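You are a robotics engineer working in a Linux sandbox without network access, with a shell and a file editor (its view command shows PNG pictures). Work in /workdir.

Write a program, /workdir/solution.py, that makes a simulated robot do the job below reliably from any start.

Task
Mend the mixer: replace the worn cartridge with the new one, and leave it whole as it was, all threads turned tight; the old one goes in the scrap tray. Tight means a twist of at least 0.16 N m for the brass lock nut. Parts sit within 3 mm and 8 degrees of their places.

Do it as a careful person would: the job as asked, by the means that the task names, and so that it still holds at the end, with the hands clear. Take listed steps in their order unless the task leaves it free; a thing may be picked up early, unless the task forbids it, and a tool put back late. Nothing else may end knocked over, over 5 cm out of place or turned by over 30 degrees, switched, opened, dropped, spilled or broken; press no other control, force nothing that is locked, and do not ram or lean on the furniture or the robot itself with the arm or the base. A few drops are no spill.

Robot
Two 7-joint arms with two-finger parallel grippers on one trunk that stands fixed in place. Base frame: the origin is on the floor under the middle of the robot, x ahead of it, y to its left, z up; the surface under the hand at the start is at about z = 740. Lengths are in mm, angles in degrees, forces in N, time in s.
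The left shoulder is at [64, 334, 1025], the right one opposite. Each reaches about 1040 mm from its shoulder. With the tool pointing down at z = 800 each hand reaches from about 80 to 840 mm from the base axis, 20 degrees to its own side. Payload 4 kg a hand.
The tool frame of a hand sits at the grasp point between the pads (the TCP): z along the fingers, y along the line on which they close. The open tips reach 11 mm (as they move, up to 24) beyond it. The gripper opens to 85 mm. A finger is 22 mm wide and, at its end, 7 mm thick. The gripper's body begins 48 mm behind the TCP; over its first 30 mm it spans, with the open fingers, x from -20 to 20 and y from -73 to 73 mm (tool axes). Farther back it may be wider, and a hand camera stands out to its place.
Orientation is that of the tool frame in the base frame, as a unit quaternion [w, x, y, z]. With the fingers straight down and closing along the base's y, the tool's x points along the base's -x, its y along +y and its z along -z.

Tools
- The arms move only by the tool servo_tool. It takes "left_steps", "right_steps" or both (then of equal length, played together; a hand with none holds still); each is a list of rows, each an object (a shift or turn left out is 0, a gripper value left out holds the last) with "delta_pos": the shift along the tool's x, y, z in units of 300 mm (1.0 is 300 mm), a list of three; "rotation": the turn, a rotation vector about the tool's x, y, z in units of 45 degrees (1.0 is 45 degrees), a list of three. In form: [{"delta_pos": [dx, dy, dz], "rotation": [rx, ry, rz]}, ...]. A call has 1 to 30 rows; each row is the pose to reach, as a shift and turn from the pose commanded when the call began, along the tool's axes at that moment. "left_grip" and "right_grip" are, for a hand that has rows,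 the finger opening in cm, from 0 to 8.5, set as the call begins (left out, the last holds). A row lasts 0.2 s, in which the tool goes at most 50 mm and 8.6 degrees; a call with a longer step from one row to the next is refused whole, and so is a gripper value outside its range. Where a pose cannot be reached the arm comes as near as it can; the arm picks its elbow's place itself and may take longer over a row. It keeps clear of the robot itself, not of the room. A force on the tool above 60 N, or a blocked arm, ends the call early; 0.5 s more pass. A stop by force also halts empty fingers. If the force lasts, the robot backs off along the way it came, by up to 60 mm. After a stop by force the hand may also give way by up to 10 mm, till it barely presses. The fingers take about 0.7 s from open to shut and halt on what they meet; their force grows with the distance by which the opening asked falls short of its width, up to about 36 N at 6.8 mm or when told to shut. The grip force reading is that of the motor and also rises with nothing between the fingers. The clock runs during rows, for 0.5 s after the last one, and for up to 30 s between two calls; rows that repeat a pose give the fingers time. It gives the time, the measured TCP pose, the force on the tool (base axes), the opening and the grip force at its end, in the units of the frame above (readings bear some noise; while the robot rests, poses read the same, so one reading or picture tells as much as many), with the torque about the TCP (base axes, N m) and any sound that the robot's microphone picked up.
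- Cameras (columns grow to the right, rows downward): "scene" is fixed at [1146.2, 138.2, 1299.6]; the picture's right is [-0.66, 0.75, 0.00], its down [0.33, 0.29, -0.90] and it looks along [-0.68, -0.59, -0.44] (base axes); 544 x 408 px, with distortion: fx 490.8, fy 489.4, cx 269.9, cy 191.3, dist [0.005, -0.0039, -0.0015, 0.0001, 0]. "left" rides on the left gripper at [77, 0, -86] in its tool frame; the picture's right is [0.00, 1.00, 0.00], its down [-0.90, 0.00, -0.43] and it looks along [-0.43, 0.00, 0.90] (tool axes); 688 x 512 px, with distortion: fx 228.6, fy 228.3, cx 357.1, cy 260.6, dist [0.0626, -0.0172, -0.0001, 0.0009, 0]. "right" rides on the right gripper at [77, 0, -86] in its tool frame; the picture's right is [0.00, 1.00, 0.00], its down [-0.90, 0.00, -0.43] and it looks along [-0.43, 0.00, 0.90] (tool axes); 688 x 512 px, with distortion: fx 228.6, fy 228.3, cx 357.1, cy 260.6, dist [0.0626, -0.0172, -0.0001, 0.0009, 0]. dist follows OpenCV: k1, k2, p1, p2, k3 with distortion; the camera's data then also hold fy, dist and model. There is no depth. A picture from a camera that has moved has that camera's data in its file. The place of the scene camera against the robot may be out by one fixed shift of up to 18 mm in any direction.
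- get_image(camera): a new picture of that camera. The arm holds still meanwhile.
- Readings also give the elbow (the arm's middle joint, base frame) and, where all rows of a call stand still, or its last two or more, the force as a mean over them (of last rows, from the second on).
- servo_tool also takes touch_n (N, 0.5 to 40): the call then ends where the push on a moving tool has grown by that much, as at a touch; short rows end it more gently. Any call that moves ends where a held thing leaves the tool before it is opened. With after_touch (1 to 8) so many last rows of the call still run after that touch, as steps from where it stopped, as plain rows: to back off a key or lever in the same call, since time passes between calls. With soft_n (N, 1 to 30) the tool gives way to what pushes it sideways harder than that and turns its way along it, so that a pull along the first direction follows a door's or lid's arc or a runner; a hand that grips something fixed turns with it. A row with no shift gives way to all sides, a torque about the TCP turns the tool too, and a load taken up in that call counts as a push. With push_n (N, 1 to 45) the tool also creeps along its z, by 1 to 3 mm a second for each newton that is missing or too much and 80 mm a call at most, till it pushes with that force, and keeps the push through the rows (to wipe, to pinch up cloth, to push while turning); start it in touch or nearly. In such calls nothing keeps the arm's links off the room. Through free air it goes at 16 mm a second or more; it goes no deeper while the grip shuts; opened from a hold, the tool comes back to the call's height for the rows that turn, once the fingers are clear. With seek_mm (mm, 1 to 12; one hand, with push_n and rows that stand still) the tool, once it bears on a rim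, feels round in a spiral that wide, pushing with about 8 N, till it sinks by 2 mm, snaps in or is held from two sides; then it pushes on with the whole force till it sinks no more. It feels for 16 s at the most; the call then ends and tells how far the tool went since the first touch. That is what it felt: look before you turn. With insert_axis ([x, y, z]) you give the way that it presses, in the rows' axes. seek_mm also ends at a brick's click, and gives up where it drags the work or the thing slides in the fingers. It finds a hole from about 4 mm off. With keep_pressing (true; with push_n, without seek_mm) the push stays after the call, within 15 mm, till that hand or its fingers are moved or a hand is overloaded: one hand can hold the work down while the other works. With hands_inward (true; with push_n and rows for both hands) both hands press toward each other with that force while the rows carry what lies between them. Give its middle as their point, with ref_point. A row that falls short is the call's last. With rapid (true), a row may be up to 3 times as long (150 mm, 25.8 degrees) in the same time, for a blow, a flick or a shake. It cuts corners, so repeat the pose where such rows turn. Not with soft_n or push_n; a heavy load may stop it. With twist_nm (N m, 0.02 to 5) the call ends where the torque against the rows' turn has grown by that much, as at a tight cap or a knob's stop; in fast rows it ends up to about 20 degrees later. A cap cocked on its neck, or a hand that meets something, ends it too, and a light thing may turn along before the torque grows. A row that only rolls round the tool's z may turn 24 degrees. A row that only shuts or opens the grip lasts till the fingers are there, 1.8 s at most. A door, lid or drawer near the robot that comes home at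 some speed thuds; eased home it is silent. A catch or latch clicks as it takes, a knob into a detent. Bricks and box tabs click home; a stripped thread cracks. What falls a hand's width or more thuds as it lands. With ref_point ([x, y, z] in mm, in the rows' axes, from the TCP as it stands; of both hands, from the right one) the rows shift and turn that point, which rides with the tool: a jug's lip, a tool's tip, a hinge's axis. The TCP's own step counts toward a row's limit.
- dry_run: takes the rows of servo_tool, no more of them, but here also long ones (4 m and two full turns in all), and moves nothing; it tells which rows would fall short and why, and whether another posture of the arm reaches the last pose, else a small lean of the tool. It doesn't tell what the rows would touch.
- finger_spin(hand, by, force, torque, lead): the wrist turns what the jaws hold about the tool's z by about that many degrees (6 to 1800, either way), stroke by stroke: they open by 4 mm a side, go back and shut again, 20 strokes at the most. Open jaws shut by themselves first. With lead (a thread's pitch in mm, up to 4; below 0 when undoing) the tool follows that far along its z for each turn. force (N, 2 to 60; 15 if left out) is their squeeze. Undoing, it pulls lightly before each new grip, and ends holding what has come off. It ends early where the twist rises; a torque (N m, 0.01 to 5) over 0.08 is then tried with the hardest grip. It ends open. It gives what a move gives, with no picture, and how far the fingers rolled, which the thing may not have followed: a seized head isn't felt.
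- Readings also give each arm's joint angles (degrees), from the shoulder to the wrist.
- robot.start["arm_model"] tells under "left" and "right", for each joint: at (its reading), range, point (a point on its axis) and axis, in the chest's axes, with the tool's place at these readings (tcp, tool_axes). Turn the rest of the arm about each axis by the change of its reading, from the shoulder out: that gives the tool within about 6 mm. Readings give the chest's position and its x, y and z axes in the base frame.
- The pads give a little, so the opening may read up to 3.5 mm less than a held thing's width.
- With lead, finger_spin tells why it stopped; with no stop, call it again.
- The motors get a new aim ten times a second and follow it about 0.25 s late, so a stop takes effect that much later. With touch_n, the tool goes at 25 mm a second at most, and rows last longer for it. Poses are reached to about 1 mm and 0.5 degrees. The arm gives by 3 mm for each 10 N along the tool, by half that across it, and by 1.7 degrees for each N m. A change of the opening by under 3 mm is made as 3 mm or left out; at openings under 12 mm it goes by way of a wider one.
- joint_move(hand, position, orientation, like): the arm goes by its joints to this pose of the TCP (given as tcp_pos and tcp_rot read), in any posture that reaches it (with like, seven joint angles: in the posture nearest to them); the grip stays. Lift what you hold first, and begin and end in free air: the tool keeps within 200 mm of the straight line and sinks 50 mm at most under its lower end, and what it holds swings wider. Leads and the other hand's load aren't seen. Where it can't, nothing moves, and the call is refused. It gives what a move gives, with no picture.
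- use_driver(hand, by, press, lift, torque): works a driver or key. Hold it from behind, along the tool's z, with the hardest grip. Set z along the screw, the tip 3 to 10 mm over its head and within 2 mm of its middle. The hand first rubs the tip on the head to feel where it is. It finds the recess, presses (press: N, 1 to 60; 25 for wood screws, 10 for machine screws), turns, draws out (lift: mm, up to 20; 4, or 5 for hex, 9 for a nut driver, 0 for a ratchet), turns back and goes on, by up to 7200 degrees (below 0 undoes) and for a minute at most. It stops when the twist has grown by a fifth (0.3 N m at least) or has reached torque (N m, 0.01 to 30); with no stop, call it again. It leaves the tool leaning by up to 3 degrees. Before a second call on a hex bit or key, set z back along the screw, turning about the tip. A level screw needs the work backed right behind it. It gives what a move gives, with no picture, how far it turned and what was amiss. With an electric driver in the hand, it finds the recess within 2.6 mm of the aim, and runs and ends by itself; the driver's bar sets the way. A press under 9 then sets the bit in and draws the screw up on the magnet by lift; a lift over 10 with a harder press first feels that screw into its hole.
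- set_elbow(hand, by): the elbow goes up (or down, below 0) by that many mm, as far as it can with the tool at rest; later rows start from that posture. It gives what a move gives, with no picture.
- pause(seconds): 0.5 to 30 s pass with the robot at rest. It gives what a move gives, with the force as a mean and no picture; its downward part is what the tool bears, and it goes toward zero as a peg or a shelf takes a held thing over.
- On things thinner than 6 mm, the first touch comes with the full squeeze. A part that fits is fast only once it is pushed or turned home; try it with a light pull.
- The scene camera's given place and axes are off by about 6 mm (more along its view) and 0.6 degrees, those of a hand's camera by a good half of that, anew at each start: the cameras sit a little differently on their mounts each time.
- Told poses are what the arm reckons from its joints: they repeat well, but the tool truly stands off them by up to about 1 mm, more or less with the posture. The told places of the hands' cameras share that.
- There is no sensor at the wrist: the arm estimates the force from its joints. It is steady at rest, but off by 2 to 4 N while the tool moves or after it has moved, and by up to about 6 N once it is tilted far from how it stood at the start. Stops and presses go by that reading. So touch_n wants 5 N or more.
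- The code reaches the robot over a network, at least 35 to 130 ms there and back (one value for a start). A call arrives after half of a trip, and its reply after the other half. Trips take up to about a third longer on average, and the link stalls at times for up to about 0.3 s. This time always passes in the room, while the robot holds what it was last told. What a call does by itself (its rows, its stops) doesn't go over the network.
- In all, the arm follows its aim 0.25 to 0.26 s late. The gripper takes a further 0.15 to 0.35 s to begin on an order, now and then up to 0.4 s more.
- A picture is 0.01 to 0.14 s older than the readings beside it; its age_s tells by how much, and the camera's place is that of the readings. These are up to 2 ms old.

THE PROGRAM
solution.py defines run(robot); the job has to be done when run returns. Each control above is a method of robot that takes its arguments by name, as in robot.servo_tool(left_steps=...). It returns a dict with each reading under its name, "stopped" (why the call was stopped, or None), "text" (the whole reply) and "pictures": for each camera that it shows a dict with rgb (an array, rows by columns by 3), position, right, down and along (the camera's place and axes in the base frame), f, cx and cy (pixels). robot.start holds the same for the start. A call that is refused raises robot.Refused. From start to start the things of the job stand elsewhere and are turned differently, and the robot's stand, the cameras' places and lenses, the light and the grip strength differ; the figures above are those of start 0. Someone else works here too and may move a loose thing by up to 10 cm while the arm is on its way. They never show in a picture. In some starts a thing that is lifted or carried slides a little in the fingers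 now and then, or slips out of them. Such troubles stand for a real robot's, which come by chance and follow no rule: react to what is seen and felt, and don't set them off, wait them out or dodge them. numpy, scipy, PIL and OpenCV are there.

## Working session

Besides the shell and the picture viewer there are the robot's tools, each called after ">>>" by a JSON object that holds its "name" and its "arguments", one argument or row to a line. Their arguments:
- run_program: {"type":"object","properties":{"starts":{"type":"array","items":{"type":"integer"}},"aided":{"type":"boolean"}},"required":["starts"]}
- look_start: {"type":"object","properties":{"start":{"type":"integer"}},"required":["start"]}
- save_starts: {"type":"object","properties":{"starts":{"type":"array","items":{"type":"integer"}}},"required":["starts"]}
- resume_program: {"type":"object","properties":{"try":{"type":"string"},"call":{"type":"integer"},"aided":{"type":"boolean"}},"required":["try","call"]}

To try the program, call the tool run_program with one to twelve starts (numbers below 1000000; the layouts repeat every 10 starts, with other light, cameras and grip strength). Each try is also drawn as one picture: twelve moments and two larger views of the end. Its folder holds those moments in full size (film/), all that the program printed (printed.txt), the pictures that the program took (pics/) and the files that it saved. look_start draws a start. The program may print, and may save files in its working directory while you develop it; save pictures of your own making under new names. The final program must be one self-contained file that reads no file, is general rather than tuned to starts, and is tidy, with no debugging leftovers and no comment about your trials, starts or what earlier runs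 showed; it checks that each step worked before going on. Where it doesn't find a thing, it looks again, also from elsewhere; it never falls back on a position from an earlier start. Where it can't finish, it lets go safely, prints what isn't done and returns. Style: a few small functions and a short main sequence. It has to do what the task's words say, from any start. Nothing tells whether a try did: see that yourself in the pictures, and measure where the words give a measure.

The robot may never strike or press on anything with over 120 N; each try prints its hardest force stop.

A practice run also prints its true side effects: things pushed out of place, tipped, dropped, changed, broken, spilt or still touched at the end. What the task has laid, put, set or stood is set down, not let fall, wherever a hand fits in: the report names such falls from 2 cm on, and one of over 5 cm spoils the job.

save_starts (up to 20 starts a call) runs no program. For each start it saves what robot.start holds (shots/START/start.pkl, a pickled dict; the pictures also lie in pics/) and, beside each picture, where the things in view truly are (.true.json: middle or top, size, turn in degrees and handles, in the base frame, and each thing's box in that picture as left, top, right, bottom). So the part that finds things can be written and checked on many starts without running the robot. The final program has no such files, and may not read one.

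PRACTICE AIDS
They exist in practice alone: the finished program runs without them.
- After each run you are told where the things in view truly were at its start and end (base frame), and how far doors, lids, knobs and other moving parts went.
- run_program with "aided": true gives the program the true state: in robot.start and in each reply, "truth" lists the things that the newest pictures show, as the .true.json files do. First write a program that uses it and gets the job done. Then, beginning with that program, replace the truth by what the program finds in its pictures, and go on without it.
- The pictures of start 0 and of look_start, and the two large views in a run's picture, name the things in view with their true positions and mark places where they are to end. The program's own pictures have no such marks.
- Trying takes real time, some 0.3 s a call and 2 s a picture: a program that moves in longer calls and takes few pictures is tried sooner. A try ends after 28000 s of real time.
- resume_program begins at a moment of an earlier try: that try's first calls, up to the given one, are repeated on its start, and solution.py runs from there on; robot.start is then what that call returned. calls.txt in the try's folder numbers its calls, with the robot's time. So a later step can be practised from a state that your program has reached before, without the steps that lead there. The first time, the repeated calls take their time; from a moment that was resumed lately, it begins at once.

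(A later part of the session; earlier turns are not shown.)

```bash
cd /workdir; ls dev; wc -l dev/part1.py dev/part2.py; cat dev/build.sh; cat dev/part1.py
```

```text
aided.py
aided_lib.py
base.py
build.sh
cal.pkl
data.py
debug.py
drop.py
e1.py
e10.py
e11.py
e12.py
e13.py
e14.py
e15.py
e16.py
e17.py
e2.py
e3.py
e4.py
e5.py
e6.py
e7.py
e8.py
e9.py
ed.py
far.py
inject.py
mont.py
near.py
pad.py
part1.py
part1_v1.py
part1_v2.py
part1_v3.py
part1_v4.py
part1_v5.py
part2.py
part2_v1.py
part2_v2.py
part2_v3.py
part2_v4.py
part2_v5.py
res.sh
sample.py
show.sh
solution_final_a.py
solution_final_b.py
sum.py
t1.py
t10.py
t11.py
t12.py
t13.py
t14.py
t15.py
t16.py
t17.py
t18.py
t2.py
t3.py
t4.py
t5.py
t6.py
t7.py
t8.py
t9.py
turn.py
u1.py
u2.py
u3.py
u4.py
u5.py
vis0.py
vis1.py
whole.py
  298 dev/part1.py
  820 dev/part2.py
 1118 total
#!/bin/bash
cd /workdir
if [ "$1" = final ]; then cat dev/part1.py dev/part2.py > solution.py; else cat dev/part1.py dev/part2.py dev/debug.py > solution.py; fi
python -m pyflakes solution.py 2>/dev/null; python -c "import ast;ast.parse(open('solution.py').read())"; wc -l solution.py
"""Replaces the cartridge of a mixer tap.

Lengths are in mm, angles in degrees. The pose of a thing is [x, y, z of its foot, yaw].
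The yaw of a hand is the direction away from its camera; its fingers close across that direction.
"""
from collections import namedtuple
from contextlib import suppress

import cv2
import numpy as np
from scipy.optimize import least_squares
from scipy.spatial.transform import Rotation

BOARD = 751     # the board's top as expected; a touch on the tap corrects it
TRAVEL = 227    # the TCP's height over the board at which whatever it holds clears the tap
TIPS = 24       # how far the fingertips reach below the TCP
WRIST = 309     # the wrist's height over the TCP
REACH = 726     # from the shoulder to the wrist
TWIST = 32, 328  # the yaws that a wrist allows, counted from the direction in which its arm reaches
STROKE = TWIST[1] - TWIST[0]
PITCH = 2       # of the lock nut's thread
THREAD = 1440   # how far the lock nut turns between loose and home
LEANS = 52, -33  # the tilts between which a hand gives a fallen part a quarter turn
RETRIES = 5     # of a step after a mishap
TIGHT = 0.3     # the twist that the lock nut is given, in N m


class Stuck(Exception):
    """A step did not work, and there is no way left to make it good."""


class Mishap(Stuck):
    """A step did not work, but it can be tried again."""


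def wrap(angle):
    return (angle + 180) % 360 - 180


def aligned(angle, like):
    """An angle or its opposite, whichever is nearer to another."""
    return like + wrap(2 * (angle - like)) / 2


def unit(angle):
    return np.array([np.cos(np.radians(angle)), np.sin(np.radians(angle))])


def heading(vector):
    return np.degrees(np.arctan2(vector[1], vector[0]))


def apart(a, b):
    return np.linalg.norm(np.subtract(a[:2], b[:2]))


def ramp(value, low, high):
    return np.clip((value - low) / (high - low), 0, 1)


# ---------------------------------------------------------------- Seeing

def arc(radius, height, angles):
    """Points on a level circle, each followed by its normal."""
    x, y = unit(np.asarray(angles))
    return np.c_[radius * x, radius * y, height + 0 * x, x, y, 0 * x]


def circles(*sizes, count=16):
    return np.vstack([arc(radius, height, np.arange(count) * 360 / count) for radius, height in sizes])


def flanks(radius, low, high, count):
    """The two upright outlines of a cylinder."""
    return np.vstack([arc(radius, height, [-100, 100]) for height in np.linspace(low, high, count)])


def line(start, end, height, count):
    x, y = unit(heading(np.subtract(end, start)) + 90)
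    return np.c_[np.linspace(start, end, count), np.tile([height, x, y, 0], (count, 1))]


def box(x, y, height):
    return np.vstack([line((15 - x, side * y), (x - 15, side * y), height, 20) for side in (1, -1)] +
                     [line((side * x, 15 - y), (side * x, y - 15), height, 20) for side in (1, -1)])


# hold: the TCP's height over the foot of a gripped part; seat: that foot's height over the board once fitted.
# edges: outlines for an exact fit; rings, marks: shades that tell where the thing is and how it is turned.
# A thing without marks is round, and counts as turned so that its x points away from the camera.
# body: cylinders (distance along x, radius, height) that cover it; needs: the least score that proves it is there.
Thing = namedtuple('Thing', 'name width height hold seat edges rings marks body fallen rolls needs',
                   defaults=[(), (), False, False, 0.72])


def lying(part, grip, ground, *sections):
    """A round part on its side, its top toward x, its pose under the grip; sections: (radius, from, to, shade)."""
    axis, (across, up), edges, marks = part.width / 2, unit(np.linspace(15, 165, 16)), [], []
    for radius, low, high, shade in sections:
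        low, high = low - grip, high - grip
        strips = [line((low + 3, radius * y), (high - 3, radius * y), axis + radius * z, 10)
                  for y, z in unit(np.array([8, 172, 60, 90, 120])).T]
        ends = [np.c_[x + 0 * up, radius * across, axis + radius * up, 1 + 0 * up, 0 * up, 0 * up] for x in (low, high)]
        edges += strips + ends
        marks.append((shade, np.vstack(strips[2:])))
    _, low, high, shade = sections[0]
    beside = [line((low - grip, y), (high - grip, y), axis, 10) for y in (-axis - 6, axis + 6)]
    beyond = [line((x, -axis), (x, axis), axis, 10) for x in (-grip - 10, part.height - grip + 10)]
    rings = [(shade, circles((axis / 2, 1.9 * axis))), (ground, circles((axis + 18, axis)))]
    body = [(x - grip, axis, part.width) for x in np.linspace(axis / 2, part.height - axis / 2, 4)]
    return part._replace(height=part.width, hold=28, edges=np.vstack(edges), rings=rings, body=body, fallen=True,
                         rolls=True, marks=marks + [(ground, np.vstack(beside + beyond))])


def upturned(part, ground, shade):
    """A cup-shaped part with its mouth up."""
    radius, top = part.width / 2, part.height
    edges = np.vstack([circles((radius - 2.5, top), count=48), arc(radius, top, FAR), arc(11.5, 3, FAR)])
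    rings = [(shade, circles((radius - 3, top))), (ground, circles((radius + 5, top)))]
    return part._replace(hold=28, edges=edges, rings=rings, fallen=True)


FAR = np.linspace(-80, 80, 24)
NEAR = FAR + 180
DOT = np.vstack([circles((7.6, 25), count=48), line((-6, 0), (6, 0), 25, 12)])
CARTRIDGE = np.vstack([arc(3.7, 91, FAR[::2]), arc(4.3, 73, NEAR[::2]), arc(11, 71, FAR), arc(16.6, 0, NEAR),
                       flanks(4.5, 76, 88, 6), flanks(11.2, 58, 69, 6), flanks(17.4, 5, 40, 12)])
STEM = circles((2, 78), (2, 84), (2, 90), count=4)
COLLAR = np.vstack([arc(17.5, 48, NEAR[4:-4:2]), arc(11, 63, NEAR[4:-4:2])])
BODY = np.vstack([arc(17.5, height, NEAR[2:-2:3]) for height in (15, 30)])

LEVER = Thing('lever', 42, 25, 26, 151,
              np.vstack([DOT, circles((18.3, 24.5), count=48)] + [line((25, y), (90, y), 25, 25) for y in (-7, 7)]),
              [('red or blue', circles((3, 25), (6, 25))), ('metal', circles((9.5, 25), (16, 25)))],
              [('red', line((-4, -4), (4, -4), 25, 4)), ('blue', line((-4, 4), (4, 4), 25, 4)),
               ('metal', line((25, 0), (85, 0), 25, 12))],
              [(0, 21, 25), (40, 10, 25), (65, 10, 25), (90, 10, 25)])
SHROUD = Thing('shroud', 53, 48, 40, 102,
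               np.vstack([circles((12, 47.5), count=48), arc(25, 46, FAR), arc(26.7, -0.5, NEAR)]),
               [('metal', circles((14, 47), (22, 46))), ('shaded', circles((10, 47))), ('blue', circles((30, 46)))])
NUT = Thing('lock nut', 48, 42, 38, 103,
            np.vstack([circles((11.5, 42), count=48), arc(22.3, 42, FAR), arc(23.6, 0, NEAR)]),
            [('brass', circles((13.5, 42), (20.5, 42))), ('shaded', circles((9, 42)))])
RING = Thing('thrust ring', 35, 9, 25, 132,
             np.vstack([arc(11, 8, NEAR), arc(17.5, 10, FAR), arc(12, 0, FAR), arc(17.5, 0, NEAR)]),
             [('white', circles((12.5, 9), (16, 9))), ('blue', circles((4, 9))), ('not white', circles((23, 9)))])
NEW = Thing('new cartridge', 35, 91, 67, 76, CARTRIDGE,
            [('vivid', COLLAR), ('vivid', BODY), ('not blue', STEM)])
WORN = Thing('worn cartridge', 35, 91, 67, 76, CARTRIDGE,
             [('brown', COLLAR), ('brown', BODY), ('brass', STEM), ('red or blue', flanks(24, 5, 30, 4))])
TRAY = Thing('scrap tray', 156, 25, 0, 0, box(55, 55, 25),
             [('red', circles((20, 10), (40, 20), (55, 25))), ('not red', circles((68, 25), (82, 25)))],
             [('red', box(51, 51, 25)), ('not red', box(60, 60, 25))])
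PLATE = Thing('tap', 230, 10, 0, 0, box(95, 65, 10),
              [('plain', circles((55, 10))), ('blue', circles((120, 10), count=24))],
              [('plain', box(89, 59, 10)), ('blue', box(102, 72, 10))],
              [(0, 30, 176), (-40, 75, 10), (40, 75, 10), *[(x, 14, 116) for x in range(40, 170, 20)]])
HANDLE = np.vstack([line((-35, y), (-90, y), 4, 16) for y in (-7, 7)])
UPTURNED_LEVER = LEVER._replace(
    edges=np.vstack([circles((21, 25), count=48), circles((4, 25)), HANDLE]), fallen=True, needs=0.8,
    rings=[('plain', circles((2, 25), (5, 25))), ('dull', circles((9, 25))), ('dull', circles((16, 25))),
           ('even', circles((13, 25))), ('edge', circles((21, 25))), ('edge', circles((3, 25)))],
    marks=[('metal', line((-35, 0), (-90, 0), 4, 12)), ('edge', HANDLE)],
    body=[(-x, radius, height) for x, radius, height in LEVER.body])
RING_ON_PLATE = RING._replace(rings=[('white', circles((13, 9))), ('white', circles((15.5, 9))),
                                     ('not white', circles((4, 9), (7, 9))), ('not white', circles((23, 9)))])
PARTS = LEVER, SHROUD, NUT, RING, NEW, WORN
FALLEN = [lying(NEW, 30, 'not vivid', (17.4, 9, 56, 'vivid'), (11.2, 56, 71, 'vivid'), (4.5, 71, 91, 'not blue'),
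                (17.4, 0, 9, 'not blue')),
          lying(WORN, 30, 'not brown', (17.4, 0, 56, 'brown'), (11.2, 56, 71, 'brown'), (4.5, 71, 91, 'brass')),
          lying(NUT, 21, 'not brass', (23.5, 0, 42, 'brass')), upturned(NUT, 'not brass', 'brass'),
          lying(SHROUD, 24, 'blue', (26.5, 0, 48, 'metal'))._replace(needs=0.84), upturned(SHROUD, 'blue', 'metal'),
          UPTURNED_LEVER, RING_ON_PLATE]
SIGHT_BLOCKS = np.array([(0, 0, z) for z in range(60, 170, 15)] + [(x, 0, 100) for x in range(40, 170, 20)])


def placed(points, poses):
    """The points of a thing at each of several poses."""
    x, y, z = points.T[:3]
    cos, sin = unit(poses[:, 3:])
    return np.dstack([x * cos - y * sin, x * sin + y * cos, z + 0 * cos]) + poses[:, None, :3]


def shades(logs):
    """How well each pixel fits each named shade, from 0 to 1."""
    red, green, blue = np.moveaxis(logs, 2, 0)
    is_blue, is_red = ramp(blue - red, 0.1, 0.25), ramp(red - green, 0.2, 0.4) * ramp(blue - green, -0.5, -0.3)
    plain = (1 - is_blue) * ramp(blue - red, -0.45, -0.3)
    board = is_blue >= min(0.9, is_blue.max())
    level, vivid = (value - np.median(value[board]) for value in (green, blue - green))
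    brass = ramp(green - blue, 0.3, 0.6) * ramp(red - green, 0.05, 0.15)
    metal, dazzle = plain * ramp(level, -0.5, -0.2), ramp(green, 5.35, 5.5)
    glare = (1 - is_blue) * np.maximum(ramp(level, 0.4, 0.6), dazzle) * ramp(green - red, -0.12, -0.05)
    slope = np.linalg.norm([cv2.Sobel(logs, -1, dx, 1 - dx, scale=1 / 8) for dx in (0, 1)], axis=(0, 3))
    named = {'blue': is_blue, 'red': is_red, 'red or blue': np.maximum(is_red, is_blue), 'vivid': ramp(vivid, 0.06, 0.16),
             'brass': np.maximum(brass, glare), 'brown': ramp(red - blue, 0.1, 0.3) * ramp(green - blue, 0, 0.1) * (1 - brass),
             'plain': plain, 'white': plain * ramp(level, 0.1, 0.35), 'metal': metal, 'dull': metal * (1 - dazzle),
             'shaded': 1 - ramp(level, -0.4, 0), 'even': 1 - ramp(slope, 0.05, 0.12),
             'edge': ramp(cv2.dilate(slope, None), 0.04, 0.12)}
    return named | {'not ' + name: 1 - shade for name, shade in named.items()}


def discs(thing, pose):
    """Upright cylinders [x, y, radius, top] that cover a thing."""
    own = np.array(thing.body or [(0, thing.width / 2, thing.height)], float)
    return np.c_[pose[:2] + own[:, :1] * unit(pose[3]), own[:, 1], pose[2] + own[:, 2]]


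def gaps(ours, theirs):
    """The gap between each of our cylinders and each of theirs."""
    return np.linalg.norm(ours[..., None, :2] - theirs[:, :2], axis=-1) - ours[..., None, 2] - theirs[:, 2]


def inside(points, rectangle):
    """How far points lie inside the edge of a rectangle (middle, size, yaw)."""
    middle, size, yaw = rectangle
    offsets = (points[..., :2] - middle[:2]) @ np.c_[unit(yaw), unit(yaw + 90)]
    return np.min(np.divide(size, 2) - np.abs(offsets), axis=-1)


class View:
    """A picture with its camera, in which things can be searched for and measured."""

    def __init__(self, picture, mount=np.zeros(6)):
        self.picture = picture
        self.lens = np.array([[picture['f'], 0, picture['cx']],
                              [0, picture.get('fy', picture['f']), picture['cy']], [0, 0, 1]])
        rgb = cv2.undistort(picture['rgb'].astype(np.float32), self.lens, np.array(picture.get('dist', [0.] * 5)))
        self.logs = np.log(cv2.GaussianBlur(rgb, (0, 0), 0.7) + 15)
        self.shades = {name: np.pad(shade, 1) for name, shade in shades(self.logs).items()}
        self.remount(mount)

    def remount(self, mount):
        """Corrects the camera's told place by a shift and a turn along its own axes."""
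        axes = np.array([self.picture[axis] for axis in ('right', 'down', 'along')])
        self.place = self.picture['position'] + mount[:3] @ axes
        self.axes = Rotation.from_rotvec(mount[3:], degrees=True).as_matrix() @ axes
        return self

    def pixels(self, points):
        seen = (points - self.place) @ (self.lens @ self.axes).T
        return seen[..., :2] / np.maximum(seen[..., 2:], 1)

    def sees_past(self, blocks, radius, points):
        """Whether the line of sight to each point keeps a radius away from all the blocking points."""
        rays, blocks = points - self.place, blocks - self.place
        along = rays @ blocks.T / np.linalg.norm(rays, axis=1, keepdims=True)
        return (np.square(blocks).sum(axis=1) - along ** 2).min(axis=1) > radius ** 2

    def match(self, patches, poses):
        """How well the shades of a thing fit the picture at each pose, from 0 to 1."""
        score = np.ones(len(poses))
        for name, points in patches:
            shade = self.shades[name]
            at = np.clip(self.pixels(placed(points, poses)) + 1.5, 0, np.array(shade.shape[::-1]) - 1).astype(int)
            score *= shade[at[..., 1], at[..., 0]].mean(axis=1) ** (1 / len(patches))
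        return score

    def search(self, thing, centre, radius, allowed=lambda poses: poses):
        """The best pose of a thing round a place and at that place's height, and its score."""
        steps = np.arange(-radius, radius + 1, max(thing.width / 30, 2))
        poses = np.array(np.meshgrid(centre[0] + steps, centre[1] + steps, centre[2], 0)).reshape(4, -1).T
        poses = allowed(poses)
        if not len(poses):
            return None, 0
        if not thing.marks:
            poses[:, 3] = heading((poses[:, :3] - self.place).T)
        poses = poses[np.argsort(self.match(thing.rings, poses))[-200:]]
        if thing.marks:
            poses = (poses[:, None] + np.outer(np.arange(0, 360, 3), [0, 0, 0, 1])).reshape(-1, 4)
        score = self.match([*thing.rings, *thing.marks], poses)
        return poses[score.argmax()], score.max()

    def blue_patch(self, centre):
        """The rectangle (middle, size, yaw) round the broad blue area about a place."""
        steps = np.arange(-640, 641, 5)
        poses = np.array(np.meshgrid(centre[0] + steps, centre[1] + steps, centre[2], 0)).reshape(4, -1).T
        blue = self.match([('blue', np.zeros((1, 3)))], poses).reshape(len(steps), -1) > 0.5
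        broad = cv2.morphologyEx(blue.astype(np.uint8), cv2.MORPH_OPEN, cv2.getStructuringElement(cv2.MORPH_ELLIPSE, (11, 11)))
        if not broad.any():
            raise Stuck('the board was not found')
        return cv2.minAreaRect(poses[broad.ravel() > 0, :2].astype(np.float32))

    def contrast(self, edges, poses, gap):
        sides = [self.pixels(placed(edges[:, :3] + side * edges[:, 3:], poses)) for side in (gap, -gap)]
        steps = np.subtract(*[cv2.remap(self.logs, at.astype(np.float32), None, cv2.INTER_LINEAR) for at in sides])
        if edges is DOT:  # only its hue tells the dot from what the chrome round it mirrors
            steps -= steps.mean(axis=2, keepdims=True)
        return np.sqrt(np.linalg.norm(steps, axis=2)).mean(axis=1)

    def fit(self, edges, pose, spread):
        """Moves a pose, by about the spread, until the edges lie on those of the picture."""
        random, cover = np.random.default_rng(0), np.diag(np.square(spread))
        for gap in np.geomspace(2, 0.6, 9):
            poses = random.multivariate_normal(pose, cover, 600)
            best = poses[np.argsort(self.contrast(edges, poses, gap))[-40:]]
            pose, cover = best.mean(axis=0), 2 * np.cov(best.T)
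        return pose
```

```bash
cd /workdir; cat dev/part2.py | head -420
```

```text
# ---------------------------------------------------------------- Moving

def pointing_down(yaw, tilt=0):
    """The orientation of a hand; a tilt leans it about the line on which it closes, and raises its camera."""
    return Rotation.from_euler('ZY', [yaw, 180 + tilt], degrees=True)


def open_hand(part, tilt=0):
    """Cylinders [x, y, bottom, radius] about the TCP that cover a hand, opened for a part."""
    fingers = (part.width / 2 + 12, -TIPS, 11), (part.width / 2 + 22, 0, 14), (53, 25, 22)
    x, y, bottom, radius = np.array([(-77, 0, 60, 32), *[(0, 0, bottom, 45) for bottom in (48, 90, 150, 210)], *[
        (0, side * y, bottom, radius) for side in (1, -1) for y, bottom, radius in fingers]]).T
    cos, sin = unit(tilt)
    return np.c_[x * cos + bottom * sin, y, bottom * cos - x * sin - radius * abs(sin) / 2, radius]


LEANING_HAND = np.array([(-115, 0, 35, 35), (110, 0, 55, 45), (160, 0, 90, 48), (220, 0, 130, 55)] + [
    cylinder for side in (1, -1)
    for cylinder in ((0, 32 * side, 0, 27), (40 * side, 0, 0, 22), (45, 45 * side, 40, 30), (-35, 45 * side, 55, 30))])


def room(hand, pose, things):
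    """The least gap between things and a hand whose TCP is at a pose."""
    places = placed(hand, np.array([pose]))[0]
    return gaps(np.c_[places[:, :2], hand[:, 3]], things)[places[:, 2:] < things[:, 3] + 8].min(initial=20)


class Arm:
    """One arm, with its fingers pointing down."""

    def __init__(self, robot, hand):
        self.robot, self.hand, self.side = robot, hand, 1 if hand == 'left' else -1
        self.shoulder = np.add(robot.start['chest position'], robot.start['arm_model'][hand]['point'][1])
        self.mount, self.view, self.held, self.told = np.zeros(6), None, None, ''
        self.read(robot.start)
        self.settle()

    def read(self, reply):
        self.place = np.array(reply[self.hand + '_tcp_pos'])
        self.turn = Rotation.from_quat(np.roll(reply[self.hand + '_tcp_rot'], -1))
        self.yaw = heading(self.turn.apply([-1, 0, 0]))
        self.opening, self.wrist = reply[self.hand + '_opening'], reply[self.hand + '_joint angles'][6]
        self.told += reply['text']
        return reply

    def settle(self, share=1.0):
        """Draws the commanded pose, which is only reckoned, toward the measured one."""
        if share == 1:
            self.aim, self.aim_turn = self.place, self.turn
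        self.aim = self.aim + share * (self.place - self.aim)
        self.aim_turn = self.aim_turn * Rotation.from_rotvec(share * (self.aim_turn.inv() * self.turn).as_rotvec())
        back = self.aim_turn.apply([-1, 0, 0])
        self.aim_yaw, self.aim_tilt = heading(back), -np.degrees(np.arcsin(back[2]))

    def azimuth(self, xy):
        return heading(xy[:2] - self.shoulder[:2])

    def twist(self, yaw, xy):
        return (yaw - self.azimuth(xy)) % 360

    def allows(self, yaw, xy):
        return TWIST[0] <= self.twist(yaw, xy) <= TWIST[1]

    def span(self, z):
        """How far from its shoulder the arm reaches at a height."""
        return np.sqrt(REACH ** 2 - (z + WRIST - self.shoulder[2]) ** 2)

    def reaches(self, xy, z):
        return 280 < apart(xy, self.shoulder) <= self.span(z)

    def within(self, xy, z):
        """The nearest place that the arm reaches at a height."""
        return self.shoulder[:2] + unit(self.azimuth(xy)) * min(apart(xy, self.shoulder), self.span(z))

    def servo(self, rows, grip=None, **options):
        """Runs rows and tells why they were stopped, if they were."""
        options[self.hand + '_steps'] = rows
        if grip is not None:
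            options[self.hand + '_grip'] = min(grip, 85) / 10
        stopped = self.read(self.robot.servo_tool(**options))['stopped']
        if stopped:
            self.settle()
        if self.held and (abs(self.opening - self.held.width) > 4 or 'left the tool' in (stopped or '')):
            self.settle()
            part, self.held = self.held, None
            raise Mishap(f'the {part.name} is not in the fingers')
        return stopped

    def turn_to(self, yaw, xy):
        """The turn to a yaw, the way round that the wrist allows."""
        short = wrap(yaw - self.aim_yaw)
        swing = wrap(self.azimuth(xy) - self.azimuth(self.aim))
        rough = self.twist(yaw, xy) - (180 - self.side * self.wrist) + swing
        return short if abs(short) < 3 and abs(swing) < 10 else rough + wrap(short - rough)

    def move(self, xy=None, z=None, yaw=None, grip=None, step=35, touch=None, tilt=0):
        """Goes straight to a pose, by one step in each row; tells whether a touch ended the way."""
        goal = np.r_[self.aim[:2] if xy is None else xy[:2], self.aim[2] if z is None else z]
        yaw = self.aim_yaw if yaw is None else yaw
        for _ in range(8):
            turn, way = self.turn_to(yaw, goal), np.linalg.norm(goal - self.aim)
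            angle = np.hypot(turn, tilt - self.aim_tilt)
            if way < 0.5 and angle < 0.5 and grip is None:
                return False
            count = int(np.ceil(max(way / step, angle / 8, 1)))
            path = np.linspace([*self.aim, self.aim_yaw, self.aim_tilt], [*goal, self.aim_yaw + turn, tilt], count + 1)[1:]
            path, back = path[:21 if abs(turn) > 170 else 29], self.aim_turn.inv()
            rows = [{'delta_pos': (back.apply(row[:3] - self.aim) / 300).tolist(),
                     'rotation': ((back * pointing_down(*row[3:])).as_rotvec(degrees=True) / 45).tolist()} for row in path]
            stopped = self.servo(rows + rows[-1:], grip, **({'touch_n': touch} if touch else {}))
            if stopped and 'left the tool' in stopped:
                continue
            if stopped and touch:
                return True
            missed = np.linalg.norm(self.place - path[-1, :3])
            self.aim, self.aim_turn = path[-1, :3], pointing_down(*path[-1, 3:])
            self.settle(1 if stopped or missed > 2.5 else 0.3)
            if stopped or missed > 20:
                break
            if len(path) == count and missed < 6:
                return False
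        raise Mishap(f'the {self.hand} hand did not get where it was sent')

    def roll(self, angle, rise=0.0, **options):
        """Turns the hand about its own axis; tells whether that was stopped."""
        shares = np.linspace(0, 1, int(abs(angle) / 24) + 2)[1:]
        stopped = self.servo([{'delta_pos': [0, 0, -rise * share / 300], 'rotation': [0, 0, -angle * share / 45]}
                              for share in shares], **options)
        if not stopped:
            self.aim, self.aim_yaw = self.aim + [0, 0, rise], self.aim_yaw + angle
            self.aim_turn = self.aim_turn * Rotation.from_euler('z', -angle, degrees=True)
        return bool(stopped)

    def feel(self, z, tilt=0):
        """Goes down until it touches, and again if that is far too early; tells how far above a height it was."""
        before = np.inf
        while self.move(z=z - 12, step=4, touch=6.5, tilt=tilt):
            if not z + 18 < self.place[2] < before - 5:
                return self.place[2] - z
            before = self.place[2]
        return -np.inf

    def insert(self, z):
        """Lowers the held part to a height, feeling for the way in if it meets a rim; tells whether it got there."""
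        if self.feel(z) > 3.5:
            self.servo([{}] * 5, push_n=10, seek_mm=5)
            self.settle()
        return -6 < self.place[2] - z <= 3.5

    def press(self, force):
        self.servo([{}] * 10, push_n=force)
        self.servo([{'delta_pos': [0, 0, -45 / 300]}] * 2)
        self.settle()

    def grasp(self, part):
        self.held = part
        self.servo([{}], grip=0)

    def release(self, opening):
        self.held = None
        self.servo([{}], grip=opening)

    def look(self):
        self.view = View(self.robot.get_image(camera=self.hand)['pictures'][self.hand], self.mount)
        return self.view

    def rest(self, by_joints=False):
        """Goes out of the other arm's way; by its joints, it also takes a posture far from their ends."""
        place, yaw = self.shoulder + [280, 120 * self.side, 85], 100 * self.side
        if not by_joints:
            return self.move(place, place[2], yaw, grip=85)
        posture = [-self.side * self.azimuth(place), 0, 0, 95, 0, 85, self.side * (180 - self.twist(yaw, place))]
        with suppress(self.robot.Refused):
            self.read(self.robot.joint_move(hand=self.hand, position=place.tolist(), like=posture,
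                                            orientation=np.roll(pointing_down(yaw).as_quat(), 1).tolist()))
        self.settle()

    def can_lean(self, pose, *tilts):
        """Whether the wrist stays in easy reach while the hand leans at a pose."""
        return all(330 < apart(pose[:2] + WRIST * np.sin(np.radians(tilt)) * unit(pose[3]), self.shoulder) < REACH - 20
                   for tilt in tilts)


# ---------------------------------------------------------------- The work place

class Bench:
    """Knows where the tap, the board and the loose things are, and takes the hands to them."""

    def __init__(self, robot):
        self.robot, self.arms = robot, [Arm(robot, 'left'), Arm(robot, 'right')]
        self.arm = self.main = self.arms[0]
        self.floor, self.board = BOARD, None
        self.places, self.forms = {}, {}           # where each loose thing is, and how it stands or lies
        self.tap, self.offset = None, np.zeros(2)  # the offset leads from the foot plate's middle to the axis
        self.retries = 0                           # of the present step; each looks at things from other sides
        self.thread = THREAD                       # how far the lock nut is screwed on
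        self.lever_set = self.held_turn = 0        # the lever's yaw against the tap; a held part's against the hand

    def other(self, arm):
        return self.arms[arm is self.arms[0]]

    def nearer(self, xy):
        return min(self.arms, key=lambda arm: apart(xy, arm.shoulder))

    def switch(self, arm):
        if arm is not self.arm:
            self.rise()
            self.arm.rest()
        self.arm = arm

    def rise(self):
        z = max(self.floor + TRAVEL, self.arm.aim[2])
        self.arm.move(self.arm.within(self.arm.aim, z), z)

    def travel(self, xy, z, yaw, grip=None):
        """Takes the hand to a pose, over the top of everything unless it is nearly there."""
        arm, high = self.arm, max(z, self.floor + TRAVEL)
        if apart(xy, arm.aim) > 15 or abs(wrap(yaw - arm.aim_yaw)) > 20:
            self.rise()
            arm.move(arm.within(xy, high), high, yaw, grip)
            grip = None
        arm.move(arm.within(xy, z), z, yaw, grip)

    def survey(self):
        """Finds the tap, the board, the tray and the new cartridge, and chooses the arm that works on the tap."""
        for arm in self.arms:
            arm.rest(by_joints=True)
        views = [View(picture) for picture in self.robot.start['pictures'].values()]
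        for x, y in [(450, 250), (450, -250), (550, 0), (400, 550), (400, -550), (None, None)]:
            self.tap, score = max((view.search(PLATE, [550, 0, self.floor], 650) for view in views), key=lambda a: a[1])
            if score > 0.7 and self.overlook():
                break
            if x is None:
                raise Stuck('the tap was not found')
            self.switch(self.arms[y < 0])
            self.arm.move(np.array([x, y]), self.floor + 330, 180)
            views = [self.arm.look()]
        for thing in (TRAY, NEW):
            if thing.name not in self.places:
                self.locate(thing, self.arm)
        self.main = min(self.arms, key=lambda arm: (
            not arm.reaches(self.tap, self.floor + TRAVEL - 10),
            sum(not arm.reaches(pose, self.floor + 136) for pose in self.places.values()), apart(self.tap, arm.shoulder)))

    def overlook(self):
        """Looks at the whole board from high over the supposed tap; tells whether the tap is there."""
        self.switch(self.nearer(self.tap))
        yaw = min(self.tap[3] + 90, self.tap[3] - 90, key=lambda a: abs(self.arm.twist(a, self.tap) - 180))
        for ahead in (60, 20):
            self.travel(self.tap[:2] + ahead * unit(yaw), self.floor + 290, yaw)
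            view = self.arm.look()
            lever, score = view.search(LEVER, self.tap[:3] + [0, 0, LEVER.seat], 100)
            plate, plate_score = view.search(PLATE, [*lever[:2], self.floor], 8)
            if min(score, plate_score) > 0.7:
                self.tap = np.r_[lever[:2], self.floor, aligned(plate[3], lever[3])]
                self.board = view.blue_patch(self.tap)
                for thing in (TRAY, NEW):
                    self.spot(view, thing, self.tap, 520)
                return True
        return False

    def ground(self, points):
        """The height of what lies under points: the board, the tap's foot plate or the tray's bottom."""
        tray = self.places.get(TRAY.name)
        in_tray = tray is not None and inside(points, (tray, (105, 105), tray[3])) > 0
        return self.floor + PLATE.height * (inside(points, (self.tap, (190, 130), self.tap[3])) > 0) + 4 * in_tray

    def stance(self):
        """The yaw at which the hand works on the tap."""
        return self.tap[3] + (0 if self.main.allows(self.tap[3], self.tap) else 180)

    def calibrate(self):
        """Feels the tap's height, and finds how the camera sits on its mount from views of the lever's dot."""
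        self.switch(self.main)
        arm = self.main
        self.travel(self.tap, self.floor + TRAVEL, self.stance())
        arm.move(self.see_lever(), grip=0)
        error = arm.feel(self.floor + LEVER.seat + LEVER.height + TIPS)
        if not np.isfinite(error):
            raise Stuck('the top of the tap was not felt')
        self.floor += error
        for pose in (self.tap, *self.places.values()):
            pose[2] = self.floor
        arm.move(z=self.floor + TRAVEL - 20)
        views, dots, inward = [], [], arm.azimuth(self.tap) + 180 + (0, 20, -20)[self.retries % 3]
        for twist, side, shift in ((70, 0, 0), (250, 0, 0), (250, 70, 50), (160, -70, 50), (70, 70, 50)):
            arm.move(self.tap[:2] + shift * unit(inward + side), self.floor + TRAVEL - 20, inward + 180 + twist, grip=85)
            dot = self.see_lever(DOT)[:3] + [0, 0, LEVER.height]
            views.append(arm.view)
            dots.append(arm.view.pixels(dot))

        def misses(guess):
            dot = np.r_[guess[6:], self.floor + LEVER.seat + LEVER.height]
            off = [view.remount(guess[:6]).pixels(dot) - seen for view, seen in zip(views, dots)]
            return np.r_[np.ravel(off) / 0.5, guess[:6] / [3, 3, 6, 0.35, 0.35, 0.35]]
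        best = least_squares(misses, np.r_[arm.mount, self.tap[:2]])
        if np.abs(best.fun).max() > 5:
            raise Mishap('the views of the tap do not agree')
        arm.mount, self.tap[:2] = best.x[:6], best.x[6:]

    def see_lever(self, edges=LEVER.edges):
        """The pose of the lever on the tap; the hand steps aside if a glare hides the lever's dot."""
        arm = self.arm
        for aside in (0, 25, 25):
            arm.move(arm.aim[:2] - aside * unit(arm.azimuth(arm.aim)))
            pose, score = arm.look().search(LEVER, self.tap[:3] + [0, 0, LEVER.seat], 30)
            if score > 0.72:
                return arm.view.fit(edges, pose, [1.5, 1.5, 0, 3])
        raise Mishap('the lever is not seen on the tap')

    def view_tap(self, grip=None):
        """Looks at the tap from over its axis, and follows its foot plate if that has moved."""
        for _ in range(5):
            self.travel(self.tap, self.floor + TRAVEL, self.stance(), grip)
            view = self.arm.look()
            offset = np.r_[self.offset @ [unit(self.tap[3]), unit(self.tap[3] + 90)], 0, 0]
            found = view.search(PLATE, self.tap, 150)[0]
            found[3] = aligned(found[3], self.tap[3])
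            plates = np.array([view.fit(PLATE.edges, self.tap - offset, [1.5, 1.5, 0, 1.5]),
                               view.fit(PLATE.edges, found, [4, 4, 0, 2])])
            plate = plates[np.argmax(view.contrast(PLATE.edges, plates, 1) * [1.1, 1])]
            before, self.tap = self.tap, plate + offset
            if apart(before, self.tap) < 3 and abs(before[3] - plate[3]) < 4:
                return view
        raise Stuck('the tap is not seen clearly')

    def true_up(self, pose):
        """Takes the middle of a part on the tap as the tap's axis from now on."""
        self.offset = self.offset + np.array([unit(self.tap[3]), unit(self.tap[3] + 90)]) @ (pose[:2] - self.tap[:2])
        self.tap[:2] = pose[:2]

    def seat(self, part):
        """The height of a part's foot on the tap."""
        return self.floor + part.seat + (PITCH * (THREAD - self.thread) / 360 if part is NUT else 0)

    def on_tap(self, view, part):
        """Whether a part is seen in its place on the tap, and the lever also turned as it was."""
        if part is LEVER:
            pose = self.see_lever()
            return apart(pose, self.tap) < 5 and abs(wrap(pose[3] - self.tap[3] - self.lever_set)) < 4
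        pose = np.r_[self.tap[:2], self.floor + part.seat, self.arm.yaw]
        return view.match(part.rings[:1], pose[None])[0] > (0.35 if part is RING else 0.65)

    def spot(self, view, thing, centre, radius, shunned=()):
        """Searches a view for a thing on the board, notes where and how it seems to lie, and returns its score."""
        others = [] if thing is TRAY else self.bodies(thing, TRAY)
        taken = np.vstack([self.tap[:2], *[other[:, :2] for other in others], *[place[:2] for place in shunned]])
        tap = placed(SIGHT_BLOCKS, self.tap[None])[0]

        def allowed(poses):
            poses[:, 2] = self.floor if thing is TRAY else self.ground(poses)
            away = np.linalg.norm(poses[:, None, :2] - taken, axis=2).min(axis=1) > 25
            poses = poses[away & (inside(poses, self.board) > (5 if form.fallen else -25))]
            return poses[view.sees_past(tap, 25, poses[:, :3] + [0, 0, form.height])]
        self.places.pop(thing.name, None)
        best = found = 0
        for form in [thing, *[form for form in FALLEN if form.name == thing.name]]:
            pose, score = view.search(form, [*centre[:2], self.floor], radius, allowed)
            score -= 0.06 * form.fallen
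            if score > 0.6:
                pose = view.fit(form.edges, pose, [2, 2, 0, 3 * bool(form.marks)])
                merit = score + view.contrast(form.edges, pose[None], 1)[0]
                if merit > best:
                    self.places[thing.name], self.forms[thing.name], best, found = pose, form, merit, score
        return found

    def bodies(self, *but):
        """The cylinders that cover each loose thing but the given ones."""
        return [discs(self.forms[name], pose) for name, pose in self.places.items() if all(name != one.name for one in but)]

    def obstacles(self, but):
        """Cylinders that cover the tap, the other loose things, and whatever may stand behind the board."""
        (centre, size, _), across = self.board, unit(self.tap[3] + 90)
        behind = centre + across * np.sign(across @ centre) * (min(size) / 2 + 50 + 5000)
        return np.vstack([discs(PLATE, self.tap), *self.bodies(but), [*behind, 5000, self.floor + TRAVEL]])

    def clearance(self, part, pose, yaw, tilt=0):
        """The room round a hand that grips a part at a pose; a fingertip on the foot plate does little harm."""
        hand, things = open_hand(part, tilt), self.obstacles(but=part)
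        grip, low = [*pose[:2] + tilt / 4 * unit(yaw), pose[2] + part.hold, yaw], things[:, 3] < self.floor + 15
        return room(hand, grip, things[~low]) + np.clip(room(hand, grip, things[low]) - 5, -8, 0) * (pose[2] < self.floor + 5)

    def grip_yaws(self, part, pose):
        """The yaws at which the hand can grip a part at a pose."""
        play = np.arange(-30, 31, 15) * (part.name == LEVER.name)
        yaws = pose[3] + np.r_[play, play + 180] if part.marks else self.tap[3] + np.arange(0, 360, 15)
        return [yaw for yaw in yaws if self.arm.allows(yaw, pose)]

    def clear_yaw(self, part, pose):
        """The yaw that leaves the hand most room when it grips a part at a pose."""
        def worth(yaw):
            askew = abs(aligned(yaw - self.tap[3], 0))
            return self.clearance(part, pose, yaw) - askew / 15 - abs(self.arm.turn_to(yaw, pose)) / 100
        return max(self.grip_yaws(part, pose), key=worth)

    def free_spot(self, part, yaw, shared=False, shunned=()):
        """A pose on the board near the tap with room for a part and the hand; if shared, for either hand."""
        steps = np.arange(-450, 451, 10)
        spots = self.tap[:2] + np.array(np.meshgrid(steps, steps)).reshape(2, -1).T
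        ours = discs(part, np.array([0, 0, 0, yaw])) + np.c_[spots, 0 * spots][:, None]
        things = np.vstack([self.obstacles(but=part), *[discs(part, pose) for pose in shunned]])
        lack = (np.where(things[:, 3] > self.floor + 60, 75, 30) - gaps(ours, things)).max(axis=(1, 2)).clip(0)
        ours_reaches, other_reaches = (np.array([arm.reaches(spot, self.floor + TRAVEL) for spot in spots])
                                       for arm in (self.arm, self.other(self.arm)))
        on_board = (inside(ours, self.board) - ours[..., 2]).min(axis=1) > 12
        fits = on_board & (lack < 20) & ours_reaches & (other_reaches | (not shared))
        if not fits.any():
            raise Stuck(f'there is no room for the {part.name}')
        cost = np.linalg.norm(spots - self.tap[:2], axis=1) + 15 * lack + 60 * other_reaches
        return np.r_[spots[fits][cost[fits].argmin()], self.floor, yaw]

    def tipping_spot(self):
        """A pose on the board, sideways to the arm, at which the hand has room to lean forward and back."""
        arm, things = self.arm, self.obstacles(but=self.arm.held)
        poses = (np.r_[arm.shoulder[:2] + far * unit(azimuth), self.floor, azimuth + arm.side * twist]
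                 for twist in (90, 110, 130, 270, 250, 230) for far in range(340, 670, 15) for azimuth in range(-90, 91, 2))

        def worth(pose):
```

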